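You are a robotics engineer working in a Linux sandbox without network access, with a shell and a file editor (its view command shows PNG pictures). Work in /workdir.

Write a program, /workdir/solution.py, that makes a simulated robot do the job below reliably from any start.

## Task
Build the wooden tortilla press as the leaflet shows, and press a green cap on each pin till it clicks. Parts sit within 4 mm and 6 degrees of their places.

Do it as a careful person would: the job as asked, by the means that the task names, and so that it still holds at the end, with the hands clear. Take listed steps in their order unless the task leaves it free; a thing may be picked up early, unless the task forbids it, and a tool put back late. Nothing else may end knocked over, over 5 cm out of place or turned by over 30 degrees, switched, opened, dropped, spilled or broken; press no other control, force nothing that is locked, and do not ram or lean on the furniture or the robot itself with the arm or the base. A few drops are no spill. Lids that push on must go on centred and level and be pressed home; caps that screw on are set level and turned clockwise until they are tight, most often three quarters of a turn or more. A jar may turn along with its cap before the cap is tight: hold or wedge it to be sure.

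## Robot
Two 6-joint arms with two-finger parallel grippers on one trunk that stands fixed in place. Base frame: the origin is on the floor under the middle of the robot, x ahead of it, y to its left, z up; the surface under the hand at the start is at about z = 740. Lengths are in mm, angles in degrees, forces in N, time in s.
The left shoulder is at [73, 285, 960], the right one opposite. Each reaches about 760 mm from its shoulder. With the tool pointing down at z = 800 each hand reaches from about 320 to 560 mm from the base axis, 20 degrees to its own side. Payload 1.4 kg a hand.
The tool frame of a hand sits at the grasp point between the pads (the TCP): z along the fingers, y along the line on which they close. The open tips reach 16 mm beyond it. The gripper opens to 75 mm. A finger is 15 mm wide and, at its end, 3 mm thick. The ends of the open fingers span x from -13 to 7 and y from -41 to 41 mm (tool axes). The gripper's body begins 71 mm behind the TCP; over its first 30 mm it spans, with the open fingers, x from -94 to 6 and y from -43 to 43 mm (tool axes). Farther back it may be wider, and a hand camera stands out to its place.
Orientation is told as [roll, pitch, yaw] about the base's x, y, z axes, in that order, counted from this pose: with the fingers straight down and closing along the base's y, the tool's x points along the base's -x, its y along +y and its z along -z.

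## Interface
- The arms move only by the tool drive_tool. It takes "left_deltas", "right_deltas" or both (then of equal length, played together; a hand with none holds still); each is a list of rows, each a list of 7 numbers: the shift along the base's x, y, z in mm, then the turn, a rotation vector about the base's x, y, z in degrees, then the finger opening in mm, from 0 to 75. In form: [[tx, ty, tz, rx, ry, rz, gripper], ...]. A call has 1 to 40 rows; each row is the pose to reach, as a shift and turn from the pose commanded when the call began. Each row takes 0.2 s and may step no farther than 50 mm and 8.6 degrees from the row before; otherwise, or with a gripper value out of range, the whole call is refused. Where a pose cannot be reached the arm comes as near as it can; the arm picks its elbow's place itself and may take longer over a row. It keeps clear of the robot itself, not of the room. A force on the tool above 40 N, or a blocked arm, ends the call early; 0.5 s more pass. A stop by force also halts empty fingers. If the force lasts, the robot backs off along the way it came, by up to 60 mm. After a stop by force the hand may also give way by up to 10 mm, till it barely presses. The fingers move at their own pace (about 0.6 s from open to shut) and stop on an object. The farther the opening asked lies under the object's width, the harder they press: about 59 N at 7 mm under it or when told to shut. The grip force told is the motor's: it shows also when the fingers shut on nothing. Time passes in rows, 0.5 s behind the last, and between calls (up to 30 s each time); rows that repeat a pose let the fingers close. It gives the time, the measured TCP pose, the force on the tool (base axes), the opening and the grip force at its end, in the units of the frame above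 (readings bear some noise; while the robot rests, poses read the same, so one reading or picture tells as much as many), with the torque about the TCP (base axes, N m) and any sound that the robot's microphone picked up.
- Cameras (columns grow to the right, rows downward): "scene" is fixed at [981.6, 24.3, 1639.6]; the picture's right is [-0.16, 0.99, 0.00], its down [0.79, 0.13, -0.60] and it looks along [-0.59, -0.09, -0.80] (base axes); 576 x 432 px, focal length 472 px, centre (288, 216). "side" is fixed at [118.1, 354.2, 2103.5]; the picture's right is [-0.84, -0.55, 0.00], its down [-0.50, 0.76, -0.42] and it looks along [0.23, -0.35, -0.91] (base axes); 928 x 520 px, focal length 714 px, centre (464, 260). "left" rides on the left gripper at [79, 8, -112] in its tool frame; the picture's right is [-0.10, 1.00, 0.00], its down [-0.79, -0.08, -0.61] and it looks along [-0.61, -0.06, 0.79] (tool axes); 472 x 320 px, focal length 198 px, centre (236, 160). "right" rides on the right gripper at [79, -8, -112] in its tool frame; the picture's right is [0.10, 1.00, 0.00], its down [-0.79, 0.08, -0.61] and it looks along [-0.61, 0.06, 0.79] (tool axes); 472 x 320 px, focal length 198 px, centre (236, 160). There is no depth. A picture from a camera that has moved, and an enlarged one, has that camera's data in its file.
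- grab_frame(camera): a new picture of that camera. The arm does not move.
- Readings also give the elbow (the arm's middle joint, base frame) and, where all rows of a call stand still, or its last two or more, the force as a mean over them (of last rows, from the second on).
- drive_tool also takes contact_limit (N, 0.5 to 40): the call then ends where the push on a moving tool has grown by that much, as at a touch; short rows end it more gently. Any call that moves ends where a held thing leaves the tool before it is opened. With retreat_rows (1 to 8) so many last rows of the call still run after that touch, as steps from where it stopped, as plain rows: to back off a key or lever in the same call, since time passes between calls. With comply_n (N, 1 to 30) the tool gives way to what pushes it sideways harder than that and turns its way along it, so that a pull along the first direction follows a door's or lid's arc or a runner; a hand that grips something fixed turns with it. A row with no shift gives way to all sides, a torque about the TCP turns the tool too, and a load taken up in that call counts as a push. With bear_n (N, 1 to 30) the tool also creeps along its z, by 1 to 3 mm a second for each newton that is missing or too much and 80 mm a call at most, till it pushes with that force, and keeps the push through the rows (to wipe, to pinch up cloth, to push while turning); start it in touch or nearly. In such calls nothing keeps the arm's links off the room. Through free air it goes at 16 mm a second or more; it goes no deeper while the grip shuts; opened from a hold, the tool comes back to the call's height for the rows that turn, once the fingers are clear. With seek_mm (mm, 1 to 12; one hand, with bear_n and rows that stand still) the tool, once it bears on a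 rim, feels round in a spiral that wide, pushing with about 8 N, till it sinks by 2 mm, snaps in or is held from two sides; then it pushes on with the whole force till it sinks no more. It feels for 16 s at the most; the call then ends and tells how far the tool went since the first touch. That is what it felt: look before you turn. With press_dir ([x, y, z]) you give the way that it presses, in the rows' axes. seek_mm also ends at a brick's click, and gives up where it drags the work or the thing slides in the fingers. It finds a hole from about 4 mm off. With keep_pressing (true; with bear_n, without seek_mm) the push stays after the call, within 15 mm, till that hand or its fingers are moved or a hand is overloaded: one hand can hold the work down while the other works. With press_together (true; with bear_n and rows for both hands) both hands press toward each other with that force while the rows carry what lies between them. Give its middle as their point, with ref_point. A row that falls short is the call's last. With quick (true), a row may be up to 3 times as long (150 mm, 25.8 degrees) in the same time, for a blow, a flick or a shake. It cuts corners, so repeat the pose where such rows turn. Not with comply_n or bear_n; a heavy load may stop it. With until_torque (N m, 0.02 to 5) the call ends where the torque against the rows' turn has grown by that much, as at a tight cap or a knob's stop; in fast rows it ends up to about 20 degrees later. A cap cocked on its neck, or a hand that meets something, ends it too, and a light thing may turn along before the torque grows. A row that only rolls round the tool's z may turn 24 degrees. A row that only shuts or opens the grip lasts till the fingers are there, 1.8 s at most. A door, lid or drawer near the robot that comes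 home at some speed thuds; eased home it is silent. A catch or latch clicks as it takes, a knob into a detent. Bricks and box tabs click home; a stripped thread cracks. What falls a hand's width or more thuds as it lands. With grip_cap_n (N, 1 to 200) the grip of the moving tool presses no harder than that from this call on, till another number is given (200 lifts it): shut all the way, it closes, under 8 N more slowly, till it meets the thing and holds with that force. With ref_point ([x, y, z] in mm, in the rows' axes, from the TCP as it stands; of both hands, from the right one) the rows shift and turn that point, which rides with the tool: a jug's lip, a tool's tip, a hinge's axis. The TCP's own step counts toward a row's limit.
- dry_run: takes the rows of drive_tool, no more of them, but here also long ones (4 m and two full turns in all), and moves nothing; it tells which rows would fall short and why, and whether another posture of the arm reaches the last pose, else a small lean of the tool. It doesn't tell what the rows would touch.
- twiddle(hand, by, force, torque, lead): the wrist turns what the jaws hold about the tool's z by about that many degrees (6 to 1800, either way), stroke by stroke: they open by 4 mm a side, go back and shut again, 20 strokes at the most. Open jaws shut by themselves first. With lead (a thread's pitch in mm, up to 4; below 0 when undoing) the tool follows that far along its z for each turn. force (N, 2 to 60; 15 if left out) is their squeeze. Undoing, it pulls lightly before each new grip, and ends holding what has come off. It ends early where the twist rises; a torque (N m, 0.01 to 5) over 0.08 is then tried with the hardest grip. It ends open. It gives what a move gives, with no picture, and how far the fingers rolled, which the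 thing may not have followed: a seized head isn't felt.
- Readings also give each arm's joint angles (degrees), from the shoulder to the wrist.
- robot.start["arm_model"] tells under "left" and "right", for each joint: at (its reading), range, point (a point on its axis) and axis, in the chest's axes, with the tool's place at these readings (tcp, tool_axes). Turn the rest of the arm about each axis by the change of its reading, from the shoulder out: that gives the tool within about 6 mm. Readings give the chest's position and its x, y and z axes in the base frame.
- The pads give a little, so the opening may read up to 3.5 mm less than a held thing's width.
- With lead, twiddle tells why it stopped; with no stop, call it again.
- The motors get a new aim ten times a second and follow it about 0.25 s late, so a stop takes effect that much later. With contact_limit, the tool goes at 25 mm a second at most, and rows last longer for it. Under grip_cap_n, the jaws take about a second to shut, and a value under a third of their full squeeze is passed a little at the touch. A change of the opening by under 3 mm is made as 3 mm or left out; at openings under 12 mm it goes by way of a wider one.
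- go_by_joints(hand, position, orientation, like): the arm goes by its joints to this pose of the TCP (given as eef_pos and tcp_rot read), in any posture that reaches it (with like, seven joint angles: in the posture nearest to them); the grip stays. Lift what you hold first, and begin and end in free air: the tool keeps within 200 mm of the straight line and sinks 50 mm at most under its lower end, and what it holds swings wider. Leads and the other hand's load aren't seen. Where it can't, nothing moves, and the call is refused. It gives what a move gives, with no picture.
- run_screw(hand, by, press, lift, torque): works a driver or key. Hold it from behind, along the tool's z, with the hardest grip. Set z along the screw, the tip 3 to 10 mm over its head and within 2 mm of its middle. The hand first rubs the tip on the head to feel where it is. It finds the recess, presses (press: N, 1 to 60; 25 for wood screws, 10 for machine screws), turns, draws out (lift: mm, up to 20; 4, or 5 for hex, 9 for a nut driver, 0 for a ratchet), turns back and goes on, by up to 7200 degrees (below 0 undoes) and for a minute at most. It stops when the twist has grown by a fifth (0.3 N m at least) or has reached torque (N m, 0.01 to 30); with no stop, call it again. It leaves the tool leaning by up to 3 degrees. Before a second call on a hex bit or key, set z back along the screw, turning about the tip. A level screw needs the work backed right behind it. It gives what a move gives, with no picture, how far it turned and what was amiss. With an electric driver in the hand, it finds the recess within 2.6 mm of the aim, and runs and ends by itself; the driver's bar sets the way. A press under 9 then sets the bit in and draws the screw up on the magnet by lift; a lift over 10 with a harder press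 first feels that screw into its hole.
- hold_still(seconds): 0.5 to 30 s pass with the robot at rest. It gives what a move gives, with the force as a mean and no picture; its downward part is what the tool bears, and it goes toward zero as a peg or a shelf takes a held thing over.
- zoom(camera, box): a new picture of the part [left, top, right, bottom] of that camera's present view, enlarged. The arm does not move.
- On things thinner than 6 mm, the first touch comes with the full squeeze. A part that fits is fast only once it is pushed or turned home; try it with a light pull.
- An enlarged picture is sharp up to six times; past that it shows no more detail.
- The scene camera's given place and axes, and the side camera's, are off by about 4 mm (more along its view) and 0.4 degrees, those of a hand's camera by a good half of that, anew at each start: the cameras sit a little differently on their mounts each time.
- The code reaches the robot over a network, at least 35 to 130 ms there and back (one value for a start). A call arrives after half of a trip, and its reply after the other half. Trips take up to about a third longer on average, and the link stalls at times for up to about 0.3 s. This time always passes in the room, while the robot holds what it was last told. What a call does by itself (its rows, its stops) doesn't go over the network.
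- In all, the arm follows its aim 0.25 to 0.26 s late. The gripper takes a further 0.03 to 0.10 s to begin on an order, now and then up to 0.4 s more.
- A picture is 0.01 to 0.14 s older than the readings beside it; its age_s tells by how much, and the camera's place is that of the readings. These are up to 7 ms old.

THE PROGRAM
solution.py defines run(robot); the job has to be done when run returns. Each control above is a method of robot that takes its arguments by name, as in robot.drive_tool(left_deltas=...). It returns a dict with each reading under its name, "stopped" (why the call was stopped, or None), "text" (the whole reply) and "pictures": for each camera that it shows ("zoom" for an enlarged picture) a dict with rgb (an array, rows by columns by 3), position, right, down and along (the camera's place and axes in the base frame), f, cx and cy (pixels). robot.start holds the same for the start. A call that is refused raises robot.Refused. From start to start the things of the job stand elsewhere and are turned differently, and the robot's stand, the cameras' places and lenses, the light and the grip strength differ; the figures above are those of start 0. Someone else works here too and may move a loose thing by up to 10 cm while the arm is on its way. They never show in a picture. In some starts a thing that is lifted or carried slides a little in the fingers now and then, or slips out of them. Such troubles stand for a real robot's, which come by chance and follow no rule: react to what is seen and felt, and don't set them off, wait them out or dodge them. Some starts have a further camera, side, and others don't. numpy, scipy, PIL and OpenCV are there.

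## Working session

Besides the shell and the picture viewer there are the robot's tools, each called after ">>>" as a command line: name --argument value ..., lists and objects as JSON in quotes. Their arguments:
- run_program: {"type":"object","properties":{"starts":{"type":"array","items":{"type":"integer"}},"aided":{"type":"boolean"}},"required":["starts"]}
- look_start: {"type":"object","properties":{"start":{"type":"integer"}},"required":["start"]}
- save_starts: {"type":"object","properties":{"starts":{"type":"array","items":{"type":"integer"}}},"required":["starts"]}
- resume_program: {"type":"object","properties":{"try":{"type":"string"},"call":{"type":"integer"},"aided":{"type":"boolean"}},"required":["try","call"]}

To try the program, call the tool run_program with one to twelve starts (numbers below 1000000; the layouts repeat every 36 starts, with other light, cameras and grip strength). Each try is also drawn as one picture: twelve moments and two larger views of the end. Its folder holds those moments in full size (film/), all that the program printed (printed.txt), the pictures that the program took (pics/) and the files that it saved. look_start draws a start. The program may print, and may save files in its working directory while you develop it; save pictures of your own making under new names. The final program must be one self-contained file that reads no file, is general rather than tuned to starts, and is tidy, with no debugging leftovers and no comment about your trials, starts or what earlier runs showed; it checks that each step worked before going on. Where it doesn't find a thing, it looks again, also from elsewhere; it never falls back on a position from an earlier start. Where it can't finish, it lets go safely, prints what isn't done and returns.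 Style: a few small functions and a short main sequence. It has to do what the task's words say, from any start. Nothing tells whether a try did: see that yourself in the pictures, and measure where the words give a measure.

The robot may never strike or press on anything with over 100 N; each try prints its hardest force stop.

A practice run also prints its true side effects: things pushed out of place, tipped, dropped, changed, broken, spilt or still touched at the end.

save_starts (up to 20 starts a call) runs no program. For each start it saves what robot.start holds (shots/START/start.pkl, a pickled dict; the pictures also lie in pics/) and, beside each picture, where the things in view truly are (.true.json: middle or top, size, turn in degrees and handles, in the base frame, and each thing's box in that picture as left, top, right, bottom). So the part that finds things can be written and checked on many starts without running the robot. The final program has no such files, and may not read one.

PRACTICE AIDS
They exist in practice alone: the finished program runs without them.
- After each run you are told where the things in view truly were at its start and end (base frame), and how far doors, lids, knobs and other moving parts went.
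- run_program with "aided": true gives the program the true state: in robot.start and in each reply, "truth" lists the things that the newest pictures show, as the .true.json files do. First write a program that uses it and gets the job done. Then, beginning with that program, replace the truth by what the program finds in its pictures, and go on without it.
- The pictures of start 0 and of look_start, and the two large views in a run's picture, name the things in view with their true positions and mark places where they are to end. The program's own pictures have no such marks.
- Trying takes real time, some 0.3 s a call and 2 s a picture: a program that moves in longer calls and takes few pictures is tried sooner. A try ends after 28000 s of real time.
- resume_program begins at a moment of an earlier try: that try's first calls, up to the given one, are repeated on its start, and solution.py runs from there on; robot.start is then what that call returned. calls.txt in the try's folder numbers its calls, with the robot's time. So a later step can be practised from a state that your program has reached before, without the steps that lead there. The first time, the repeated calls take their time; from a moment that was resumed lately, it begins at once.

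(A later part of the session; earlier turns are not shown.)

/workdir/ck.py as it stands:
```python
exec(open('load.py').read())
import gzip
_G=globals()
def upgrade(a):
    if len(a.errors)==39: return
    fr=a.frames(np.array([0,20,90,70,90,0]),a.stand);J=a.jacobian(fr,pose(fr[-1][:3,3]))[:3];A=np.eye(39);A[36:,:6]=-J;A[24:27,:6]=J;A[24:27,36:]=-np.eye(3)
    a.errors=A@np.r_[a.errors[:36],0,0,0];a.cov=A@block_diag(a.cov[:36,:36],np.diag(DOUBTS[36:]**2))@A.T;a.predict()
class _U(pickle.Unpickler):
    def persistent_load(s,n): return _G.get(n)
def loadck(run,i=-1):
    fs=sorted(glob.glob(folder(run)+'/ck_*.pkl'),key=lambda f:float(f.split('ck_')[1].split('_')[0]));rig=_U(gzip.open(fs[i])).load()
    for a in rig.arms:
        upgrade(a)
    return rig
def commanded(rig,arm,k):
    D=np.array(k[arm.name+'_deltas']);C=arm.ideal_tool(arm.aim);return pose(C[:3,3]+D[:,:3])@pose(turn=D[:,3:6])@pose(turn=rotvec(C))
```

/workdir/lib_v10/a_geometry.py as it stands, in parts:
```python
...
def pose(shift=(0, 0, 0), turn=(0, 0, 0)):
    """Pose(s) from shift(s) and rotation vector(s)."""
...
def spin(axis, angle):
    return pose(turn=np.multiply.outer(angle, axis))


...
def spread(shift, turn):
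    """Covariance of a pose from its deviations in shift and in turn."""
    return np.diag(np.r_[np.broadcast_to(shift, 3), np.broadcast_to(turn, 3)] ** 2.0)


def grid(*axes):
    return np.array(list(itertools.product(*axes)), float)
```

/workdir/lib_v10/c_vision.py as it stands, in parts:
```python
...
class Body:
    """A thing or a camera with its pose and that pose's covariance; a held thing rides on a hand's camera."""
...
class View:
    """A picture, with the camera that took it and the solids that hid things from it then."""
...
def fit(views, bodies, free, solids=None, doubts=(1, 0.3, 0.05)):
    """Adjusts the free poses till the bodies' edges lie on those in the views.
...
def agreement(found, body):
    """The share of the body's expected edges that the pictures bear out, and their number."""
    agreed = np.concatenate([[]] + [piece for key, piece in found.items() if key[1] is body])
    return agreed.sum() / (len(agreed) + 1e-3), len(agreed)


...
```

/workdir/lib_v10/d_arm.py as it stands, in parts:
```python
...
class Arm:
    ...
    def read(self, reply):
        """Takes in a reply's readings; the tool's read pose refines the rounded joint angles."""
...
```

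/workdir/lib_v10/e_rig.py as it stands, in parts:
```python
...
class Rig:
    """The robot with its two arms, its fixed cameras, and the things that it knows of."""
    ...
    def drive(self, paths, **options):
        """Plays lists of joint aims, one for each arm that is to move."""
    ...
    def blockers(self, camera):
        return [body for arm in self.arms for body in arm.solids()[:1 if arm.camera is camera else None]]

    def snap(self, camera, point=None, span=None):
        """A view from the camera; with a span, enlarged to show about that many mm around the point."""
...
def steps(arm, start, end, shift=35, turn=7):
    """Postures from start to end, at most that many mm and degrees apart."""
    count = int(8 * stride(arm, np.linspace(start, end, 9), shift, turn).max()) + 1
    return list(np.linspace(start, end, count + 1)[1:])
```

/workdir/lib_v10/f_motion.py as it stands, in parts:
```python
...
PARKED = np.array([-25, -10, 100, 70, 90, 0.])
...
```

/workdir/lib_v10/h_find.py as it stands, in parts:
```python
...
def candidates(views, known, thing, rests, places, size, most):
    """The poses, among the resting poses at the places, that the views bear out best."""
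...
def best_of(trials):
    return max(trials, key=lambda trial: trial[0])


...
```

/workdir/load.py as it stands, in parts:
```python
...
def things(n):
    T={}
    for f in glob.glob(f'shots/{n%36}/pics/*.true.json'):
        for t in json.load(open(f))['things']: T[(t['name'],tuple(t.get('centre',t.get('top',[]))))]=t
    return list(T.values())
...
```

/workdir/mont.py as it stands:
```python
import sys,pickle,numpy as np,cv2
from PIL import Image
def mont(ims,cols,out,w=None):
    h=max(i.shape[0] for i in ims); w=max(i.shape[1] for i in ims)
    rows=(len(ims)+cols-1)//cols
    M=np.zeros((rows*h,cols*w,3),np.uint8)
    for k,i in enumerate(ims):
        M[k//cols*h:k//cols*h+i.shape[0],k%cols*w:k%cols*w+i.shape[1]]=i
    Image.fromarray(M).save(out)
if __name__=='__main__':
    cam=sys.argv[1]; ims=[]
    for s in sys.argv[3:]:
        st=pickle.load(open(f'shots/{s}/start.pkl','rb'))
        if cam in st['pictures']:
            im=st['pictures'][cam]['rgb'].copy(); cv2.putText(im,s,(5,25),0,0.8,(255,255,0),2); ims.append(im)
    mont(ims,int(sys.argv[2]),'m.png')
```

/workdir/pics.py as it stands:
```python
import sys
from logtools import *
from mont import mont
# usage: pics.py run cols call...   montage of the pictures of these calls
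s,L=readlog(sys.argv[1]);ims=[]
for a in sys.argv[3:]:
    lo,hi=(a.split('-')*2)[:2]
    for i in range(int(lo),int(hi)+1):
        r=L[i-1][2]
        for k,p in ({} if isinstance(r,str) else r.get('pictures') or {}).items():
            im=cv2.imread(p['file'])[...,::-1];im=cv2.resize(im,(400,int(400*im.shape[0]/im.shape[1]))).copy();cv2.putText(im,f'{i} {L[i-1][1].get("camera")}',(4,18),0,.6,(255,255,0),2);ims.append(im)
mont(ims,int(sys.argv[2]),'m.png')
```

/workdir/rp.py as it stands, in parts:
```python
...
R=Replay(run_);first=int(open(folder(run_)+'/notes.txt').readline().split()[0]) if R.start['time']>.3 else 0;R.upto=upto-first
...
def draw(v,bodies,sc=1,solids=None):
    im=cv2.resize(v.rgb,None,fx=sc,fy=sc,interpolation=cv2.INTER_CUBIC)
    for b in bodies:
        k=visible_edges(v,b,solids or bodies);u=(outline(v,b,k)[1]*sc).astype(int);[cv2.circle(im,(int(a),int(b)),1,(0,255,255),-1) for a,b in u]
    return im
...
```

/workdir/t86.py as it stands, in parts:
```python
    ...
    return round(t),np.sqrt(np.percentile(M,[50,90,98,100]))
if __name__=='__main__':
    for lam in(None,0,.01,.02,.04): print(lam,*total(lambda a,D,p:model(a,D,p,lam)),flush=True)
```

View /workdir/m.png

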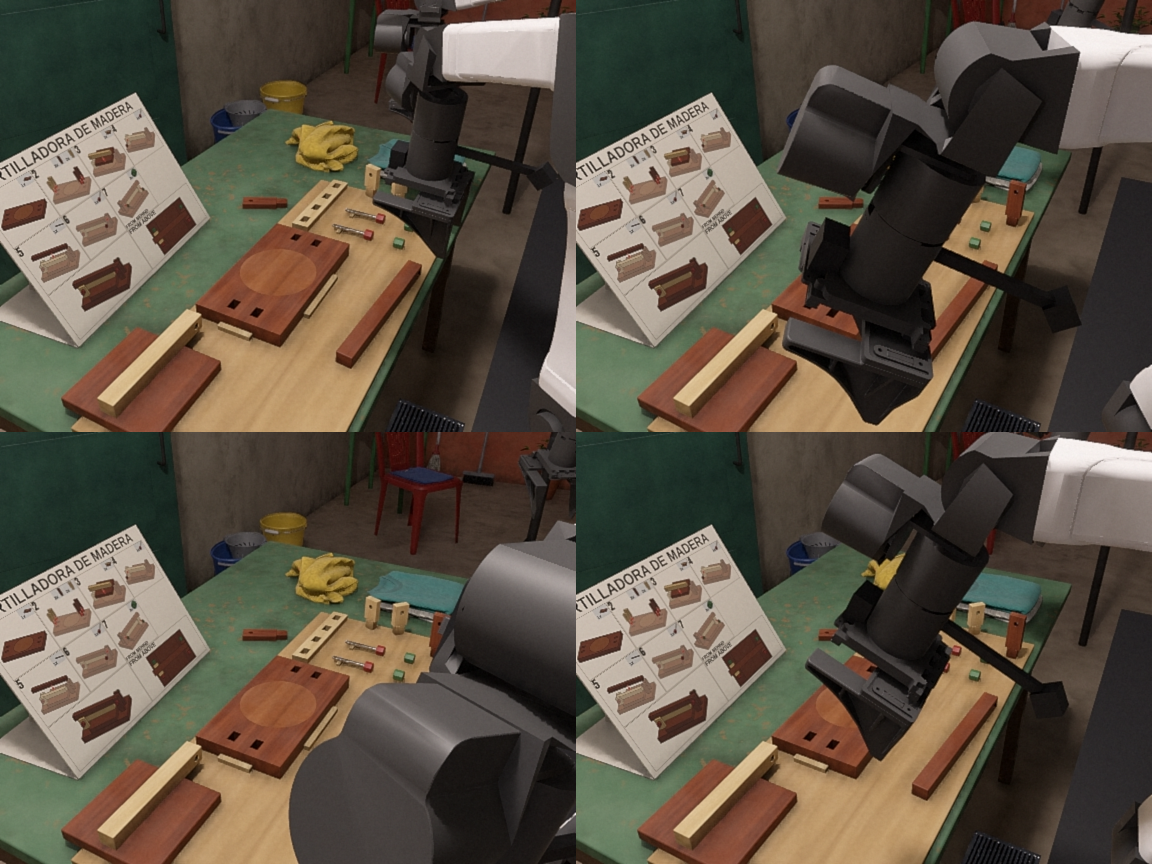

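```bash
cd /workdir && cat > t91.py <<'E'
import sys
sys.argv=[sys.argv[0],'052_start185','6']
exec(open('rp.py').read())
R.start['pictures'].pop('side',None)
rig=Rig(R)
places, yaws = grid(np.arange(300, 700, 6), np.arange(-400, 400, 6), [752]), spin(Z, np.arange(-8, 9, 1.5))
ims=[]
def tr(view):
    out=[]
    for T in candidates([view], [], rig.stage, yaws, places, 6, 3):
        trial = Body('stage', rig.stage.shape, T, spread((6, 6, 3), (0.4, 0.4, 1)))
        share, count = agreement(fit([view], [trial], [trial]), trial)
        print(T[:3,3],trial.T[:3,3],share,count,(share-.45)*count);out.append(((share-.45)*count,trial))
    ims.append(draw(view,[best_of(out)[1]]))
cam=rig.fixed[0]
tr(View(R.start['pictures']['scene'],cam,rig.blockers(cam)))
for swing in (0,-35,20):
    rig.drive({arm: steps(arm, arm.aim, PARKED + (swing, 0, 0, 0, 0, 0)) for arm in rig.arms});print(swing)
    tr(rig.snap(cam))
cv2.imwrite('m.png',np.vstack([np.hstack(ims[:2]),np.hstack(ims[2:])])[...,::-1])
E
python3 t91.py; python3 - <<'E'
import glob,json,numpy as np
S={}
for f in sorted(glob.glob('/workdir/shots/*/pics/*scene.json')+glob.glob('/workdir/runs/*/pics/000_scene.json')):
    j=json.load(open(f));import re
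    m=re.search(r'start(\d+)|shots/(\d+)',f);n=int(m.group(1) or m.group(2));S[n]=j
for n in sorted(S): print(n,n%36,np.round(S[n]['position']),S[n]['f'], end=' | ')
E
```

```text
[546. -22. 752.] [543.6 -16.9 750.3] 0.5456864492608806 629 60.186776585093895
[546.  86. 752.] [540.2  86.5 753.3] 0.4063147611725737 650 -28.395405237827102
[504.  14. 752.] [505.3  10.2 751.1] 0.3627604527093667 616 -53.73956113103013
0
[600. 320. 752.] [598.5 315.2 750.1] 0.25287627836989646 368 -72.54152955987811
[546. 308. 752.] [557.2 307.4 755.2] 0.29327902134523526 317 -49.680550233560425
[642. 314. 752.] [643.5 306.  750.1] 0.2322711277745789 466 -101.46165445704624
-35
[588.  50. 752.] [593.3  46.  748.1] 0.2367953375034074 479 -102.12503333586787
[546. 200. 752.] [544.5 204.  751.9] 0.290686425437073 463 -73.7621850226352
[600. 308. 752.] [592.9 309.8 759.1] 0.25703843707383484 476 -91.84970395285463
20
[552. 182. 752.] [551.  178.1 755.5] 0.2376023951622132 501 -106.41120002373118
[594. 314. 752.] [595.9 309.3 755.7] 0.18301219891970827 494 -131.89197373366412
[636. 308. 752.] [638.6 308.6 754.2] 0.2234070287699395 535 -121.22723960808237
0 0 [ 982.   24. 1640.] 471.9 | 1 1 [1117.  532. 1903.] 563.4 | 2 2 [-211.  725. 2294.] 593.5 | 3 3 [ 917. -689. 1611.] 507.5 | 4 4 [ 506. -626. 1637.] 553.5 | 5 5 [ 227. -586. 1699.] 491.0 | 6 6 [ 299. -841. 1569.] 488.3 | 7 7 [ 435.  729. 1447.] 458.1 | 8 8 [ 564. -882. 1466.] 507.7 | 9 9 [-133.  834. 1436.] 547.7 | 10 10 [ 776. -684. 1373.] 474.4 | 11 11 [ 151. -687. 1672.] 543.9 | 12 12 [1127. -895. 1562.] 593.5 | 13 13 [ 859.  496. 1683.] 408.7 | 14 14 [-306.  524. 1843.] 593.5 | 15 15 [  97. -681. 1516.] 510.3 | 16 16 [ 818. -507. 1522.] 506.0 | 17 17 [ 200. -560. 1721.] 564.7 | 18 18 [ 991.  250. 1646.] 497.7 | 19 19 [1026.  176. 1654.] 497.2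 | 20 20 [ 408. -864. 1436.] 487.9 | 21 21 [ 144. -489. 1715.] 515.5 | 22 22 [  -48. -1073.  2188.] 593.5 | 23 23 [ 875.  210. 1704.] 409.8 | 24 24 [ 312. -866. 1551.] 487.9 | 25 25 [ 299.  807. 1497.] 442.2 | 36 0 [ 234. -634. 1716.] 512.2 | 37 1 [ 762. -658. 1470.] 533.7 | 38 2 [1106. -224. 1510.] 514.3 | 39 3 [-648.  853. 1850.] 593.5 | 40 4 [ 522. -560. 1697.] 543.1 | 41 5 [ 247. -714. 1454.] 477.1 | 42 6 [ 354. -921. 1459.] 495.8 | 43 7 [ 288.  754. 1375.] 471.9 | 44 8 [  60. -551. 1705.] 577.4 | 45 9 [ 960. -428. 1449.] 501.8 | 46 10 [ 982. -134. 1647.] 539.1 | 47 11 [ 135. -830. 1529.] 546.0 | 48 12 [ 843. -653. 1487.] 447.2 | 49 13 [ 858. -403. 1714.] 532.0 | 50 14 [-637.  735. 1995.] 593.5 | 51 15 [ 388. -804. 1583.] 498.6 | 52 16 [ 710. -610. 1489.] 474.2 | 53 17 [ 234.  688. 1508.] 513.8 | 54 18 [ -79. 1305. 1665.] 593.5 | 55 19 [ 497. -845. 1446.] 486.6 | 57 21 [1104. -170. 1584.] 569.8 | 58 22 [  227. -1074.  1663.] 593.5 | 59 23 [1000.  363. 1520.] 447.3 | 61 25 [ 274.  783. 1525.] 443.5 | 72 0 [  -16. -1032.  1582.] 593.5 | 73 1 [ -54. -961. 1669.] 593.5 | 74 2 [ 394. -925. 1413.] 566.2 | 75 3 [ 261.  -61. 1905.] 579.2 | 76 4 [1156. -111. 1570.] 446.9 | 77 5 [ 265. -619. 1694.] 487.4 | 79 7 [ 513. -861. 1420.] 593.5 | 80 8 [ 501. -858. 1508.] 494.5 | 82 10 [1047.  120. 1512.] 501.7 | 84 12 [ 137. -784. 1466.] 593.5 | 85 13 [ 678. -398. 1654.] 557.8 | 86 14 [ 947. -356. 1607.] 493.4 | 87 15 [   59. -1072.  1590.] 593.5 | 89 17 [ 368. -613. 1628.] 467.6 | 90 18 [ -52.  973. 1992.] 593.5 | 91 19 [1100.  268. 1559.] 505.7 | 97 25 [ 653. -740. 1476.] 576.6 | 109 1 [ 867. -599. 1458.] 531.2 | 111 3 [ 221. -978. 1409.] 510.6 | 112 4 [1098. -264. 1580.] 564.3 | 122 14 [  181. -1187.  1543.] 593.5 | 145 1 [1064.  142. 1602.] 524.8 | 147 3 [  924. -1076.  1766.] 593.5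 | 149 5 [ 268. -678. 1642.] 492.9 | 150 6 [ 124. -910. 1438.] 532.1 | 152 8 [1200.  106. 1458.] 464.6 | 153 9 [ 887. -568. 1486.] 514.7 | 155 11 [ 201. -741. 1645.] 504.0 | 157 13 [  58.  853. 1519.] 519.7 | 159 15 [ 939.  289. 1653.] 428.8 | 182 2 [-225. -994. 1554.] 593.5 | 184 4 [ 364.  834. 1501.] 475.5 | 185 5 [ 152.  709. 1389.] 564.6 | 190 10 [1028. -214. 1513.] 512.9 | 191 11 [ 306. -961. 1405.] 496.6 | 193 13 [ 873.  -68. 1718.] 484.7 | 196 16 [ 757. -620. 1443.] 472.9 | 198 18 [ -77. -391. 1677.] 593.5 | 200 20 [ 161. -669. 1623.] 523.1 | 202 22 [ 362. -841. 1397.] 490.0 | 1085 5 [ 265. -634. 1686.] 489.2 | 3600 0 [ 302. -926. 1407.] 586.2 | 7201 1 [1040. -391. 1480.] 503.4 | 10802 2 [ 178. -835. 1401.] 547.5 | 36003 3 [ 144. -658. 1723.] 521.8 | 72004 4 [ 563. -945. 1806.] 593.5 | 108005 5 [ 211. -756. 1368.] 575.1 | 144010 10 [  91. -552. 1702.] 572.5 | 180011 11 [ 436. -955. 1428.] 469.7 | 216012 12 [ 822. -730. 1411.] 467.4 | 252013 13 [ 629. 1185. 1697.] 593.5 | 288014 14 [ 288. -752. 1628.] 554.4 | 324015 15 [  67. -753. 1404.] 549.0 | 360006 6 [ 281. -846. 1562.] 489.7 | 396016 16 [-272.  555. 1403.] 554.6 | 432017 17 [ 461. -720. 1662.] 512.1 | 468018 18 [ 130. 1652. 1871.] 593.5 | 504019 19 [1146.  223. 1522.] 487.2 | 720007 7 [ 140.  690. 1335.] 473.2 | 900008 8 [  -16. -1029.  1668.] 593.5 | 999009 9 [1010. -286. 1518.] 520.3 | 
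```

View /workdir/m.png

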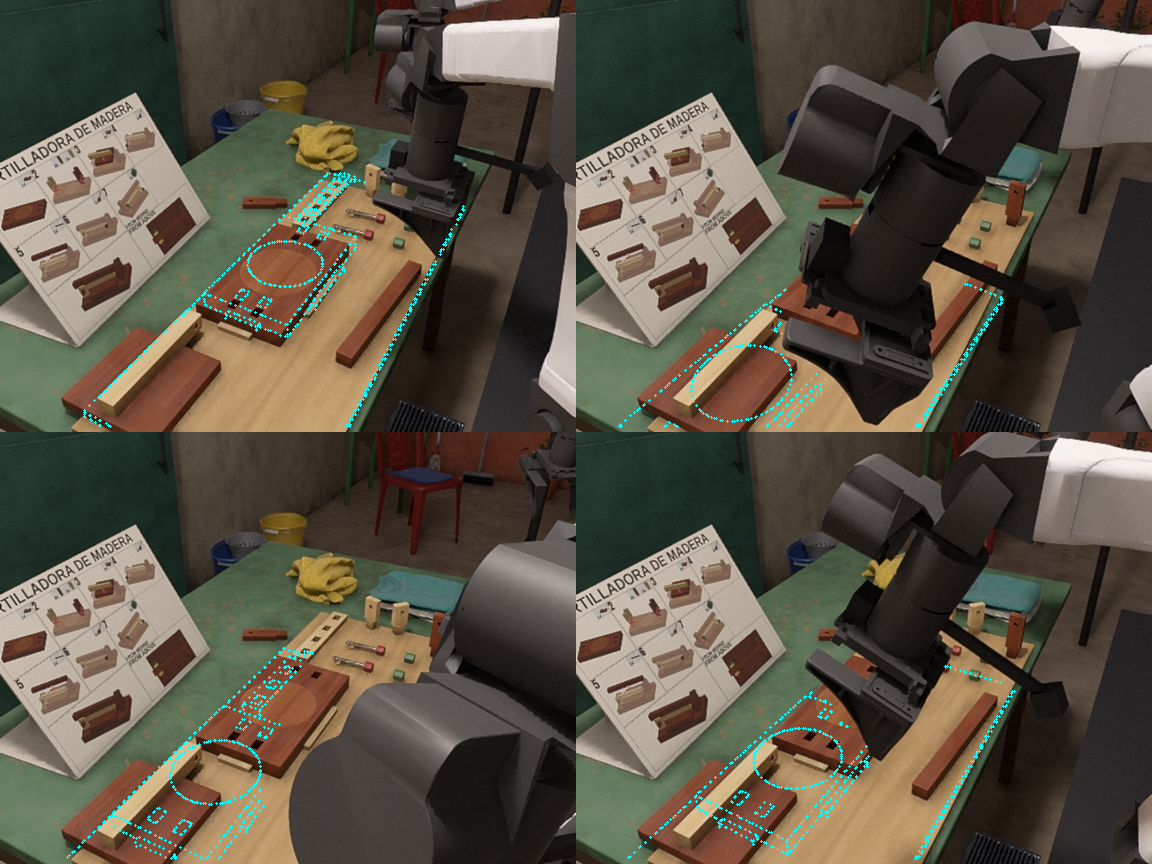

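```bash
cd /workdir && cat logtools.py load.py; ls shots | wc -l; ls shots/1 shots/1/pics; cat shots/1/pics/*scene.true.json | head -c 900; cat lib/b_shapes.py | sed -n 60,118p
```

```text
import pickle,cv2,glob,os,numpy as np
def folder(run): return (glob.glob(f'runs/{run}') or sorted(glob.glob(f'runs/{run}*')))[-1]
def _unpack(d):
    d=dict(d)
    if d.get('pictures'): d['pictures']={k:dict(p,rgb=cv2.imread(p['file'])[...,::-1].copy()) for k,p in d['pictures'].items()}
    return d
def readlog(run):
    D=folder(run);f=open(D+'/log.pkl','rb');start=pickle.load(f);L=[]
    while True:
        try: n,k,r=pickle.load(f)
        except (EOFError,pickle.UnpicklingError): break
        L.append((n,k,r))
    files=sorted(glob.glob(D+'/pics/*.png'),key=lambda f:-int(os.path.basename(f).split('_')[0]))
    first=[f for f in files if os.path.basename(f).startswith('000')];files=[f for f in files if f not in first]
    for k,p in (start.get('pictures') or {}).items(): p['file']=f'{D}/pics/000_{k}.png'
    for n,k,r in L:
        if not isinstance(r,str):
            for k,p in (r.get('pictures') or {}).items(): p['file']=files.pop() if files else None
    return _unpack(start),L
class EndOfLog(BaseException): pass
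class Replay:
    replaying=True
    class Refused(Exception): pass
    def __init__(s,run,upto=None): s.start,s.L=readlog(run);s.i=0;s.run=run;s.upto=upto or len(s.L)
    def __getattr__(s,n):
        def call(**k):
            if s.i>=s.upto: raise EndOfLog(s.i)
            m,kk,r=s.L[s.i];s.i+=1
            if m!=n or kk.get('camera')!=k.get('camera'): raise EndOfLog(f'diverged at {s.i}: {m} vs {n}')
            if isinstance(r,str): raise s.Refused(r)
            return _unpack(r)
        return call
class Loose(Replay):
    """Follows the log's looks, whatever the program does between them."""
    rig=None;last=None
    def drive_tool(s,**k):
        if s.i>=s.upto: raise EndOfLog(s.i)
        if s.L[s.i][0]=='drive_tool': s.last=s.L[s.i][2];s.i+=1
        return dict(s.last,pictures={})
    def grab_frame(s,camera):
        while s.L[s.i][0]!='grab_frame':
            if s.L[s.i][0]=='drive_tool': s.last=s.L[s.i][2];s.rig.take(s.last)
            s.i+=1
        if s.i>=s.upto or s.L[s.i][1]['camera']!=camera: raise EndOfLog(f'diverged {s.i}')
        s.i+=1;return _unpack(s.L[s.i-1][2])
import sys,pickle,glob,json,time,os
for f in sorted(glob.glob('lib/[a-y]*.py'),key=lambda f:f.replace('b2_','c2_').replace('c_','c1_')): exec(compile(open(f).read(),f,'exec'))
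from mont import mont
from logtools import *
np.set_printoptions(precision=2,suppress=True,linewidth=200)
def things(n):
    T={}
    for f in glob.glob(f'shots/{n%36}/pics/*.true.json'):
        for t in json.load(open(f))['things']: T[(t['name'],tuple(t.get('centre',t.get('top',[]))))]=t
    return list(T.values())
def draw(v,bodies,sc=1,solids=None):
    im=cv2.resize(v.rgb,None,fx=sc,fy=sc,interpolation=cv2.INTER_CUBIC)
    for b in bodies:
        k=visible_edges(v,b,solids or bodies);u=(outline(v,b,k)[1]*sc).astype(int);[cv2.circle(im,(int(a),int(b)),1,(0,255,255),-1) for a,b in u]
    return im
class Stub:
    def __init__(s,n): s.start=pickle.load(open(f'shots/{n}/start.pkl','rb'))
def cached(run):
    rig,views=pickle.load(open(f'cache/{run}.pkl','rb'))
    for v in views: v.image=cv2.GaussianBlur(v.rgb.astype(np.float32),(0,0),.7)
    n=int(run.split('start')[1]);th=things(n);bed=np.array([t['centre'] for t in th if t['name']=='press bed'][0])-(0,0,14)
    for t in th: t['p']=carry(rig.stage.T,[np.array(t.get('centre',(0,0,0)))-bed])[0]
    return rig,views,th
RUNS=sorted(os.path.basename(f)[:-4] for f in glob.glob('cache/0*.pkl'))
def note(*a): print(*[round(float(x),2) if isinstance(x,(float,np.floating)) else x for x in a])
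44
shots/1:
pics
start.pkl

shots/1/pics:
000_left.json
000_left.png
000_left.true.json
000_right.json
000_right.png
000_right.true.json
000_scene.json
000_scene.png
000_scene.true.json
000_side.json
000_side.png
000_side.true.json
{"time_s": 0.0, "things": [{"name": "short post", "centre": [354.0, -271.0, 789.0], "size": [32.0, 14.0, 75.0], "yaw": -167.0, "tilt": 0, "foot_top_z": [752.0, 827.0], "box": [200, 146, 212, 173]}, {"name": "short post", "centre": [486.0, -121.0, 789.0], "size": [32.0, 14.0, 75.0], "yaw": -13.0, "tilt": 0, "foot_top_z": [752.0, 827.0], "box": [210, 202, 225, 228]}, {"name": "tall post", "centre": [437.0, -303.0, 802.0], "size": [32.0, 14.0, 100.0], "yaw": -121.0, "tilt": 0, "foot_top_z": [752.0, 852.0], "box": [169, 153, 183, 186]}, {"name": "tall post", "centre": [498.0, -361.0, 790.0], "size": [32.0, 14.0, 100.0], "yaw": 146.0, "tilt": 0, "foot_top_z": [740.0, 840.0], "box": [135, 162, 153, 193]}, {"name": "press lid", "centre": [532.0, 345.0, 775.0], "size": [207.0, 160.0, 46.0], "yaw": -103.0, "tilt": 0, "foot_top_z": [752.0, 798.0], "box": [311, 279, 412, 373]}, {"name": "press leve    return [(a, b, np.zeros(3), 0, 0) for a, b in zip(corners, np.roll(corners, -1, 0))]


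def bore(half, y, z, radius=4.7):
    return [edge for x in (-half, half) for edge in mark(polygon(radius, 12), 0, (x, y, z))]


def rod(start, end, radius):
    return [(start * X, end * X, np.zeros(3), side * radius, 0) for side in (-1, 1)]


def stage_shape():
    """The work board with its rack, stops and pin rests, and the press bed on it."""
    bed, plank = ((-80, -140, 0), (80, 140, 28)), ((-230, -400, -12), (100, 400, 0))
    blocks = [((27, -390, 0), (63, -175, 13.8)), ((81, -60, 0), (91, 60, 9.6)), ((-91, -60, 0), (-81, 60, 9.6)),
              ((-30, 141, 0), (30, 151, 9.6)), ((-30, -151, 0), (30, -141, 9.6))]
    rests = [((-33, y - 10, 0), (-27, y + 10, 6)) for y in (-210, -280)]
    edges = block(*bed, 1) + block(*plank, 1) + [edge for box in blocks for edge in block(*box, 0.2, ends=[1])]
    edges += mark(polygon(68, 48), 2, (0, 0, 28))
    for x, y in grid((-21.8, 21.8), (-112, 112)):
        edges += mark(rectangle((-7.3, -11.3), (7.3, 11.3)), 2, (x, y, 28))
    for y in (-200, -255, -310, -365):
        edges += mark(rectangle((-7.8, -11.8), (7.8, 11.8)), 2, (45, y, 13.8))
    return Shape([bed, plank] + blocks + rests, edges, 2)


def leaflet_shape():
    face = (-151, -210, -3), (151, 210, 0)
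    return Shape([face], block(*face, ends=[1]), 4, 40)


def post_shape(height):
    top, shoulder = height / 2, 23.8 - height / 2
    body, tenon = ((-6.9, -15.85, shoulder), (6.9, 15.85, top)), ((-6.9, -10.75, -top), (6.9, 10.75, shoulder))
    flush = lambda edge: edge[0][2] < shoulder + 1 and abs(edge[0][1] - edge[1][1]) > 20
    edges = [edge for edge in block(*body, 0.7) if not flush(edge)] + block(*tenon, 0.7, ends=[0])
    return Shape([body, tenon], edges + bore(6.9, 0, top - 17.5))


def lid_shape():
    plate, batten = ((-80, -80, 0), (80, 80, 21.5)), ((-13.9, -72, 21.5), (13.9, 126.7, 46))
    return Shape([plate, batten], block(*plate, 3) + block(*batten, 0.5) + bore(13.9, 112, 33.6))


def lever_shape():
    box = (-14, -138.5, -12), (14, 138.5, 12)
    return Shape([box], block(*box, 2.2) + bore(14, -123.5, 0))


def pin_shape():
    edges = prism(polygon(10.9, 8), 0, -44, -28, 0.8) + rod(-27, 39, 3.85) + mark(polygon(2.2, 8), 0, (44, 0, 0))
    return Shape([((-44, -9, -9), (-28, 9, 9)), ((-28, -3.5, -3.5), (44, 3.5, 3.5))], edges, 1)


def cap_shape():
    edges = prism(polygon(10.9, 8), 0, -9.3, 9.3, 0.6) + mark(polygon(4.4, 12), 0, (-9.3, 0, 0))
    return Shape([((-9.3, -9, -9), (9.3, 9, 9))], edges, 1)
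```

```bash
cd /workdir && sed -n 1,58p lib/b_shapes.py && cat > t92.py <<'E'
exec(open('load.py').read())
import re
def allstarts():
    S={}
    for d in glob.glob('shots/*/start.pkl'): S[int(d.split('/')[1])]=d
    for d in sorted(glob.glob('runs/*/log.pkl')):
        n=int(re.search(r'start(\d+)',d).group(1))
        if n in S: continue
        try: s=pickle.load(open(d,'rb'))
        except Exception: continue
        if isinstance(s,dict) and s.get('time',1)<.3 and s.get('pictures') and 'scene' in s['pictures']: S[n]=d
    return S
class St:
    def __init__(s,d):
        s.start=pickle.load(open(d,'rb'))
        if 'log' in d:
            for k,p in s.start['pictures'].items(): p['rgb']=cv2.imread(d.replace('log.pkl',f'pics/000_{k}.png'))[...,::-1].copy()
def bed(n): return np.array([t['centre'] for t in things(n) if t['name']=='press bed'][0])-(0,0,14)
places, yaws = grid(np.arange(300, 700, 6), np.arange(-400, 400, 6), [752]), spin(Z, np.arange(-8, 9, 1.5))
if __name__=='__main__' and len(sys.argv)>1:
  S=allstarts();part=int(sys.argv[1])
  for n in sorted(S)[part::2]:
    rig=Rig(St(S[n]));cam=rig.fixed[0] if rig.fixed[0].name=='scene' else rig.fixed[1]
    view=View(rig.lenses['scene'],cam,rig.blockers(cam));out=[]
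    for T in candidates([view], [], rig.stage, yaws, places, 6, 3):
        trial = Body('stage', rig.stage.shape, T, spread((6, 6, 3), (0.4, 0.4, 1)))
        share, count = agreement(fit([view], [trial], [trial]), trial);out.append(((share-.45)*count,(share,count,trial.T[:3,3]-bed(n))))
    m,(sh,c,e)=best_of(out);print(n,'side' in rig.lenses,round(m),round(sh,2),c,e,flush=True)
E
(python3 t92.py 0 > /tmp/a0.txt & python3 t92.py 1 > /tmp/a1.txt; wait); cat /tmp/a0.txt /tmp/a1.txt | sort -k4,4n | head -30; cat /tmp/a0.txt /tmp/a1.txt | awk '{print $2}' | sort | uniq -c
```

```text
# ---------------------------------------------------------------- shapes

class Shape:
    """Boxes that fill a thing, and points along the edges that a camera sees of it."""

    def __init__(self, boxes, edges=(), step=1.5, pitch=14):
        self.boxes = np.array(boxes, float)
        rows = [np.zeros((0, 12))]
        for number, (a, b, outward, radius, opening) in enumerate(edges):
            count = max(1, round(norm(b - a) / step))
            points = a + np.outer((np.arange(count) + .5) / count, b - a)
            rows.append(np.c_[points, np.tile(np.r_[unit(b - a), outward, radius, opening, number], (count, 1))])
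        rows = np.vstack(rows)
        self.points, self.along, self.outward = rows[:, :3], rows[:, 3:6], rows[:, 6:9]
        self.radius, self.opening, self.edge = rows[:, 9], rows[:, 10], rows[:, 11].astype(int)
        self.flat = ~self.outward.any(1) & (self.radius == 0)
        self.hole = self.points[self.flat].sum(0, keepdims=True) / max(1, self.flat.sum())
        self.core = self.boxes[0].mean(0) + np.ptp(self.boxes[0], axis=0) * grid(*[(-0.25, 0.25)] * 3)
        self.skin = np.unique(np.vstack([box_skin(*box, pitch) for box in self.boxes]), axis=0)
        self.middle, self.half = (self.skin.max(0) + self.skin.min(0)) / 2, np.ptp(self.skin, axis=0) / 2


def box_skin(low, high, pitch):
    points = grid(*(np.linspace(a, b, int(np.ceil((b - a) / pitch)) + 1) for a, b in zip(low, high)))
    return points[((points == low) | (points == high)).any(1)]


def prism(outline, axis, low, high, radius=0.0, ends=(0, 1)):
    """Rounded edges of a convex outline (counter-clockwise about the axis) drawn out from low to high."""
    up = np.eye(3)[axis]
    corners = np.roll(np.c_[np.zeros(len(outline)), outline], axis, 1)
    normals = unit(np.cross(np.roll(corners, -1, 0) - corners, up))
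    lines = [(c + low * up, c + high * up, m, n) for c, m, n in zip(corners, normals, np.roll(normals, 1, 0))]
    for end in ends:
        rim = corners + (low, high)[end] * up
        lines += [(a, b, n, (2 * end - 1) * up) for a, b, n in zip(rim, np.roll(rim, -1, 0), normals)]
    edges = []
    for a, b, m, n in lines:
        inset, trim = radius * (m + n) / (1 + m @ n), radius * unit(b - a)
        edges.append((a - inset + trim, b - inset - trim, unit(m + n), radius, norm(m - n) / 2))
    return edges


def rectangle(low, high):
    return np.array([low[:2], (high[0], low[1]), high[:2], (low[0], high[1])], float)


def block(low, high, radius=0.0, ends=(0, 1)):
    return prism(rectangle(low, high), 2, low[2], high[2], radius, ends)


def polygon(radius, sides):
    angles = (np.arange(sides) + .5) * 2 * np.pi / sides
    return radius * np.c_[np.cos(angles), np.sin(angles)]


def mark(outline, axis, centre):
    """A flat outline on a face: the rim of a hole, or a print."""
15 True -91 0.3 626 [ 116.36 -236.69    1.18]
6 True -10 0.43 433 [  3.67 -82.74  -0.77]
14 True 19 0.5 378 [  5.15 113.53  -0.05]
9 True 210 0.78 640 [ 7.17 -1.44 -3.76]
13 True 243 0.79 711 [-0.56  3.29  1.19]
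2 True 166 0.82 447 [ 16.44 -10.19   2.63]
3 True 307 0.82 835 [-9.83  7.96  0.73]
0 True 285 0.83 750 [-7.23  6.98 -0.38]
10 True 311 0.83 824 [-1.07 -9.38 -3.86]
12 True 282 0.83 748 [ 9.15 -1.42 -8.61]
11 True 272 0.84 701 [-3.56 12.19 -5.23]
17 True 307 0.84 783 [ 0.18 -3.86 -9.25]
5 True 275 0.84 699 [-3.86  6.4   3.37]
7 True 204 0.84 521 [8.7  0.82 4.53]
8 True 248 0.84 640 [-1.94 -1.74 11.99]
16 True 346 0.85 871 [-0.93 -7.86 -0.47]
4 True 246 0.85 616 [  3.25   2.51 -10.4 ]
1 True 312 0.86 757 [ 6.06 -0.23  3.09]
     18 TrueTraceback (most recent call last):
  File "/workdir/t92.py", line 27, in <module>
    share, count = agreement(fit([view], [trial], [trial]), trial);out.append(((share-.45)*count,(share,count,trial.T[:3,3]-bed(n))))
                                                                                                                            ~~~^^^
  File "/workdir/t92.py", line 18, in bed
    def bed(n): return np.array([t['centre'] for t in things(n) if t['name']=='press bed'][0])-(0,0,14)
                                ~~~~~~~~~~~~~~~~~~~~~~~~~~~~~~~~~~~~~~~~~~~~~~~~~~~~~~~~~~^^^
IndexError: list index out of range
Traceback (most recent call last):
  File "/workdir/t92.py", line 27, in <module>
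    share, count = agreement(fit([view], [trial], [trial]), trial);out.append(((share-.45)*count,(share,count,trial.T[:3,3]-bed(n))))
                                                                                                                            ~~~^^^
  File "/workdir/t92.py", line 18, in bed
    def bed(n): return np.array([t['centre'] for t in things(n) if t['name']=='press bed'][0])-(0,0,14)
                                ~~~~~~~~~~~~~~~~~~~~~~~~~~~~~~~~~~~~~~~~~~~~~~~~~~~~~~~~~~^^^
IndexError: list index out of range
```

```bash
cd /workdir && python3 - <<'E'
import re
s=open('t92.py').read()
s=s.replace("def bed(n): return np.array([t['centre'] for t in things(n) if t['name']=='press bed'][0])-(0,0,14)",
"""BEDS={}
for f in glob.glob('shots/*/pics/*.true.json'):
    for t in json.load(open(f))['things']:
        if t['name']=='press bed': BEDS[int(f.split('/')[1])%36]=np.array(t['centre'])-(0,0,14)
def bed(n): return BEDS.get(n%36,np.zeros(3))""")
open('t92.py','w').write(s)
E
(python3 t92.py 0 > /tmp/a0.txt & python3 t92.py 1 > /tmp/a1.txt; wait); cat /tmp/a0.txt /tmp/a1.txt | sort -k4,4n | head -34; cat /tmp/a0.txt /tmp/a1.txt | awk '{print $2}' | sort | uniq -c; python3 -c "
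exec(open('t92.py').read().split('if __name__')[0]);print({k:tuple(v[:2]) for k,v in sorted(BEDS.items())})"
```

```text
15 True -91 0.3 626 [ 116.36 -236.69    1.18]
21 True -20 0.36 214 [511.37 288.54 749.21]
39 True -9 0.43 418 [  8.65 180.67  -1.94]
6 True -10 0.43 433 [  3.67 -82.74  -0.77]
182 True 22 0.49 505 [  6.7  -16.43  -5.02]
14 True 19 0.5 378 [  5.15 113.53  -0.05]
50 True 32 0.54 363 [ -1.98 114.39  -2.27]
185 True 60 0.55 629 [  1.6  -21.87  -1.73]
900008 True 54 0.55 524 [  2.3  -54.51  -1.58]
150 True 77 0.56 676 [ -6.95 -63.05  -8.36]
200 True 61 0.56 550 [ 551.7  -103.54  746.46]
72 True 67 0.56 627 [ -2.94 -29.18  -1.66]
84 True 128 0.63 710 [ -2.72 -54.04  -4.43]
9 True 210 0.78 640 [ 7.17 -1.44 -3.76]
13 True 243 0.79 711 [-0.56  3.29  1.19]
24 True 231 0.79 680 [ 490.09 -143.46  762.39]
37 True 293 0.79 850 [ 1.07 -6.91 -3.49]
147 True 249 0.8 715 [ 2.45  7.8  -1.53]
59 True 252 0.8 717 [441.97   5.42 749.34]
73 True 160 0.8 455 [ 1.    5.91 -0.56]
153 True 275 0.81 755 [-0.59  0.1  -4.37]
22 True 148 0.81 417 [544.6    5.06 748.44]
252013 True 225 0.81 627 [ 2.94 -0.49  2.66]
3600 True 255 0.81 701 [-2.19  1.12 -3.38]
42 True 200 0.81 557 [-0.61 -3.24 -4.63]
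432017 True 223 0.81 618 [-3.36 -6.56 -3.46]
45 True 291 0.81 805 [-2.49  5.    8.58]
89 True 185 0.81 508 [ 2.61 -5.93 -0.38]
97 True 282 0.81 781 [439.59 104.06 757.14]
109 True 324 0.82 885 [ 6.76 -3.31 -0.59]
193 True 306 0.82 826 [ 2.88 -9.11 -6.63]
2 True 166 0.82 447 [ 16.44 -10.19   2.63]
23 True 252 0.82 686 [436.94  -4.83 751.37]
3 True 307 0.82 835 [-9.83  7.96  0.73]
    111 True
{0: (np.float64(542.0), np.float64(-95.0)), 1: (np.float64(492.0), np.float64(55.0)), 2: (np.float64(492.0), np.float64(-45.0)), 3: (np.float64(542.0), np.float64(-95.0)), 4: (np.float64(492.0), np.float64(155.0)), 5: (np.float64(542.0), np.float64(5.0)), 6: (np.float64(442.0), np.float64(-45.0)), 7: (np.float64(542.0), np.float64(55.0)), 8: (np.float64(492.0), np.float64(-45.0)), 9: (np.float64(442.0), np.float64(205.0)), 10: (np.float64(442.0), np.float64(5.0)), 11: (np.float64(542.0), np.float64(-95.0)), 12: (np.float64(492.0), np.float64(-45.0)), 13: (np.float64(492.0), np.float64(155.0)), 14: (np.float64(492.0), np.float64(-45.0)), 15: (np.float64(492.0), np.float64(-45.0)), 16: (np.float64(492.0), np.float64(55.0)), 17: (np.float64(542.0), np.float64(5.0)), 18: (np.float64(442.0), np.float64(305.0)), 19: (np.float64(492.0), np.float64(55.0))}
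```

```bash
cd /workdir && cat > t93.py <<'E'
exec(open('t92.py').read().split("if __name__")[0])
def spot_stage(rig, view):
    def trial(T):
        body = Body('stage', rig.stage.shape, T, spread((6, 6, 3), (0.4, 0.4, 1)))
        share, count = agreement(fit([view], [body], [body]), body)
        return share * count / (count + 20), body.T
    trials = [trial(T) for T in candidates([view], [], rig.stage, yaws, places, 6, 6)]
    start=best_of(trials)[1]
    trials += [trial(start @ pose(shift * Y)) for shift in range(-240, 241, 10)]
    return best_of(trials)
S=allstarts();part=int(sys.argv[1])
for n in [15,21,39,6,182,14,50,185,900008,150,200,72,84,9,13,24][part::2]:
    rig=Rig(St(S[n]));cam=rig.fixed[0] if rig.fixed[0].name=='scene' else rig.fixed[1]
    t=time.time();view=View(rig.lenses['scene'],cam,rig.blockers(cam));m,T=spot_stage(rig,view)
    print(n,round(m,2),T[:3,3]-bed(n),round(time.time()-t,1),flush=True)
    cv2.imwrite(f'/tmp/s_{n}.png',draw(view,[Body('',rig.stage.shape,T)])[...,::-1])
E
(python3 t93.py 0 > /tmp/a0.txt & python3 t93.py 1 > /tmp/a1.txt; wait); cat /tmp/a0.txt /tmp/a1.txt
```

```text
15 0.38 [-10.24 -80.69   8.8 ] 0.9
39 0.61 [-42.66   2.04  -4.76] 0.7
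182 0.81 [ 3.07 12.06  3.34] 0.8
50 0.77 [ -5.78   3.57 -11.93] 0.6
900008 0.77 [ 4.    1.4  -5.14] 0.7
200 0.79 [551.24 -48.49 749.3 ] 0.8
84 0.84 [-1.86  1.18 -8.06] 0.9
13 0.77 [-0.56  3.29  1.19] 0.8
21 0.58 [393.91 333.88 762.45] 0.7
6 0.72 [ 3.56 -5.25 -2.  ] 0.7
14 0.8 [ 5.48  1.39 -0.9 ] 0.7
185 0.77 [ 2.49  3.65 -4.18] 0.8
150 0.82 [ -6.6   -6.09 -10.11] 0.8
72 0.82 [-5.19  3.03  2.07] 0.8
9 0.76 [ 7.31 -1.63 -4.  ] 0.8
24 0.77 [ 489.92 -144.14  763.18] 0.7
```

```bash
cd /workdir && python3 -c "
import cv2,numpy as np
a=[cv2.imread('/tmp/s_%d.png'%k) for k in (15,39,21,6)]
cv2.imwrite('m.png',np.vstack([np.hstack(a[:2]),np.hstack(a[2:])]))"
```

```text
(no output)
```

View /workdir/m.png

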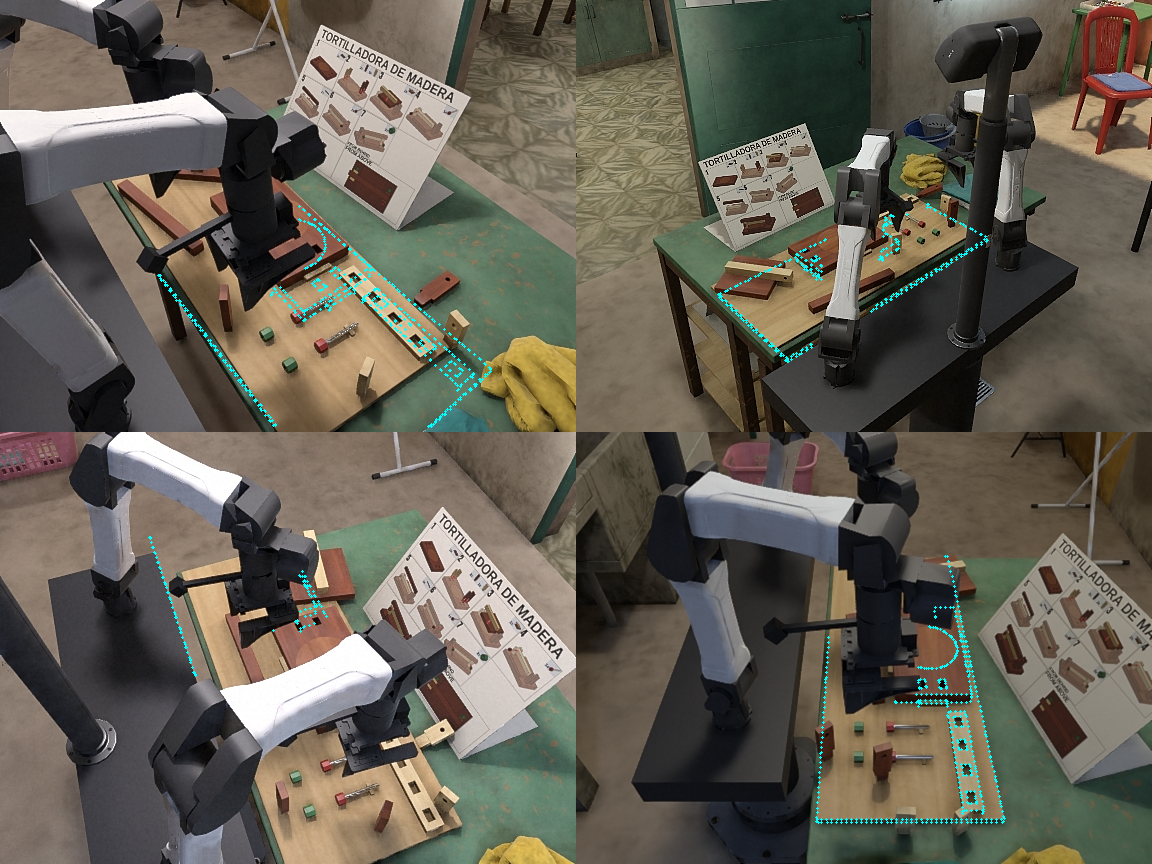

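```bash
cd /workdir && cat t31.py; python3 t31.py 052_start198 590 626 'bed' 2; python3 pics.py 052_start198 3 592 604 608 612 620 624
```

```text
exec(open('ck.py').read())
run=sys.argv[1];S,L=readlog(run);names=sys.argv[4].split(',');last=None
for i in range(int(sys.argv[2]),int(sys.argv[3]),int(sys.argv[5]) if len(sys.argv)>5 else 1):
    r=L[i-1][2]
    if isinstance(r,str) or not r.get('truth'): continue
    th=r['truth'];th=th['things'] if isinstance(th,dict) else th
    s=' | '.join(f"{t['name'][-5:]} {t['centre']} y{t['yaw']} t{t['tilt']}" for t in th if any(n in t['name'] for n in names))
    if s!=last and s: print(i,s)
    last=s or last
590 s bed [443.0, 305.0, 766.0] y-90.0 t0
600 s bed [442.0, 304.0, 766.0] y-90.0 t0
602 s bed [442.0, 303.0, 766.0] y-90.0 t0
604 s bed [435.0, 295.0, 766.0] y-91.0 t0
606 s bed [432.0, 291.0, 766.0] y-91.0 t0
608 s bed [425.0, 282.0, 766.0] y-92.0 t0
610 s bed [418.0, 273.0, 766.0] y-92.0 t0
612 s bed [412.0, 265.0, 766.0] y-93.0 t0
614 s bed [409.0, 262.0, 766.0] y-93.0 t0
616 s bed [402.0, 253.0, 766.0] y-94.0 t0
618 s bed [398.0, 249.0, 766.0] y-94.0 t0
620 s bed [393.0, 243.0, 766.0] y-95.0 t0
```

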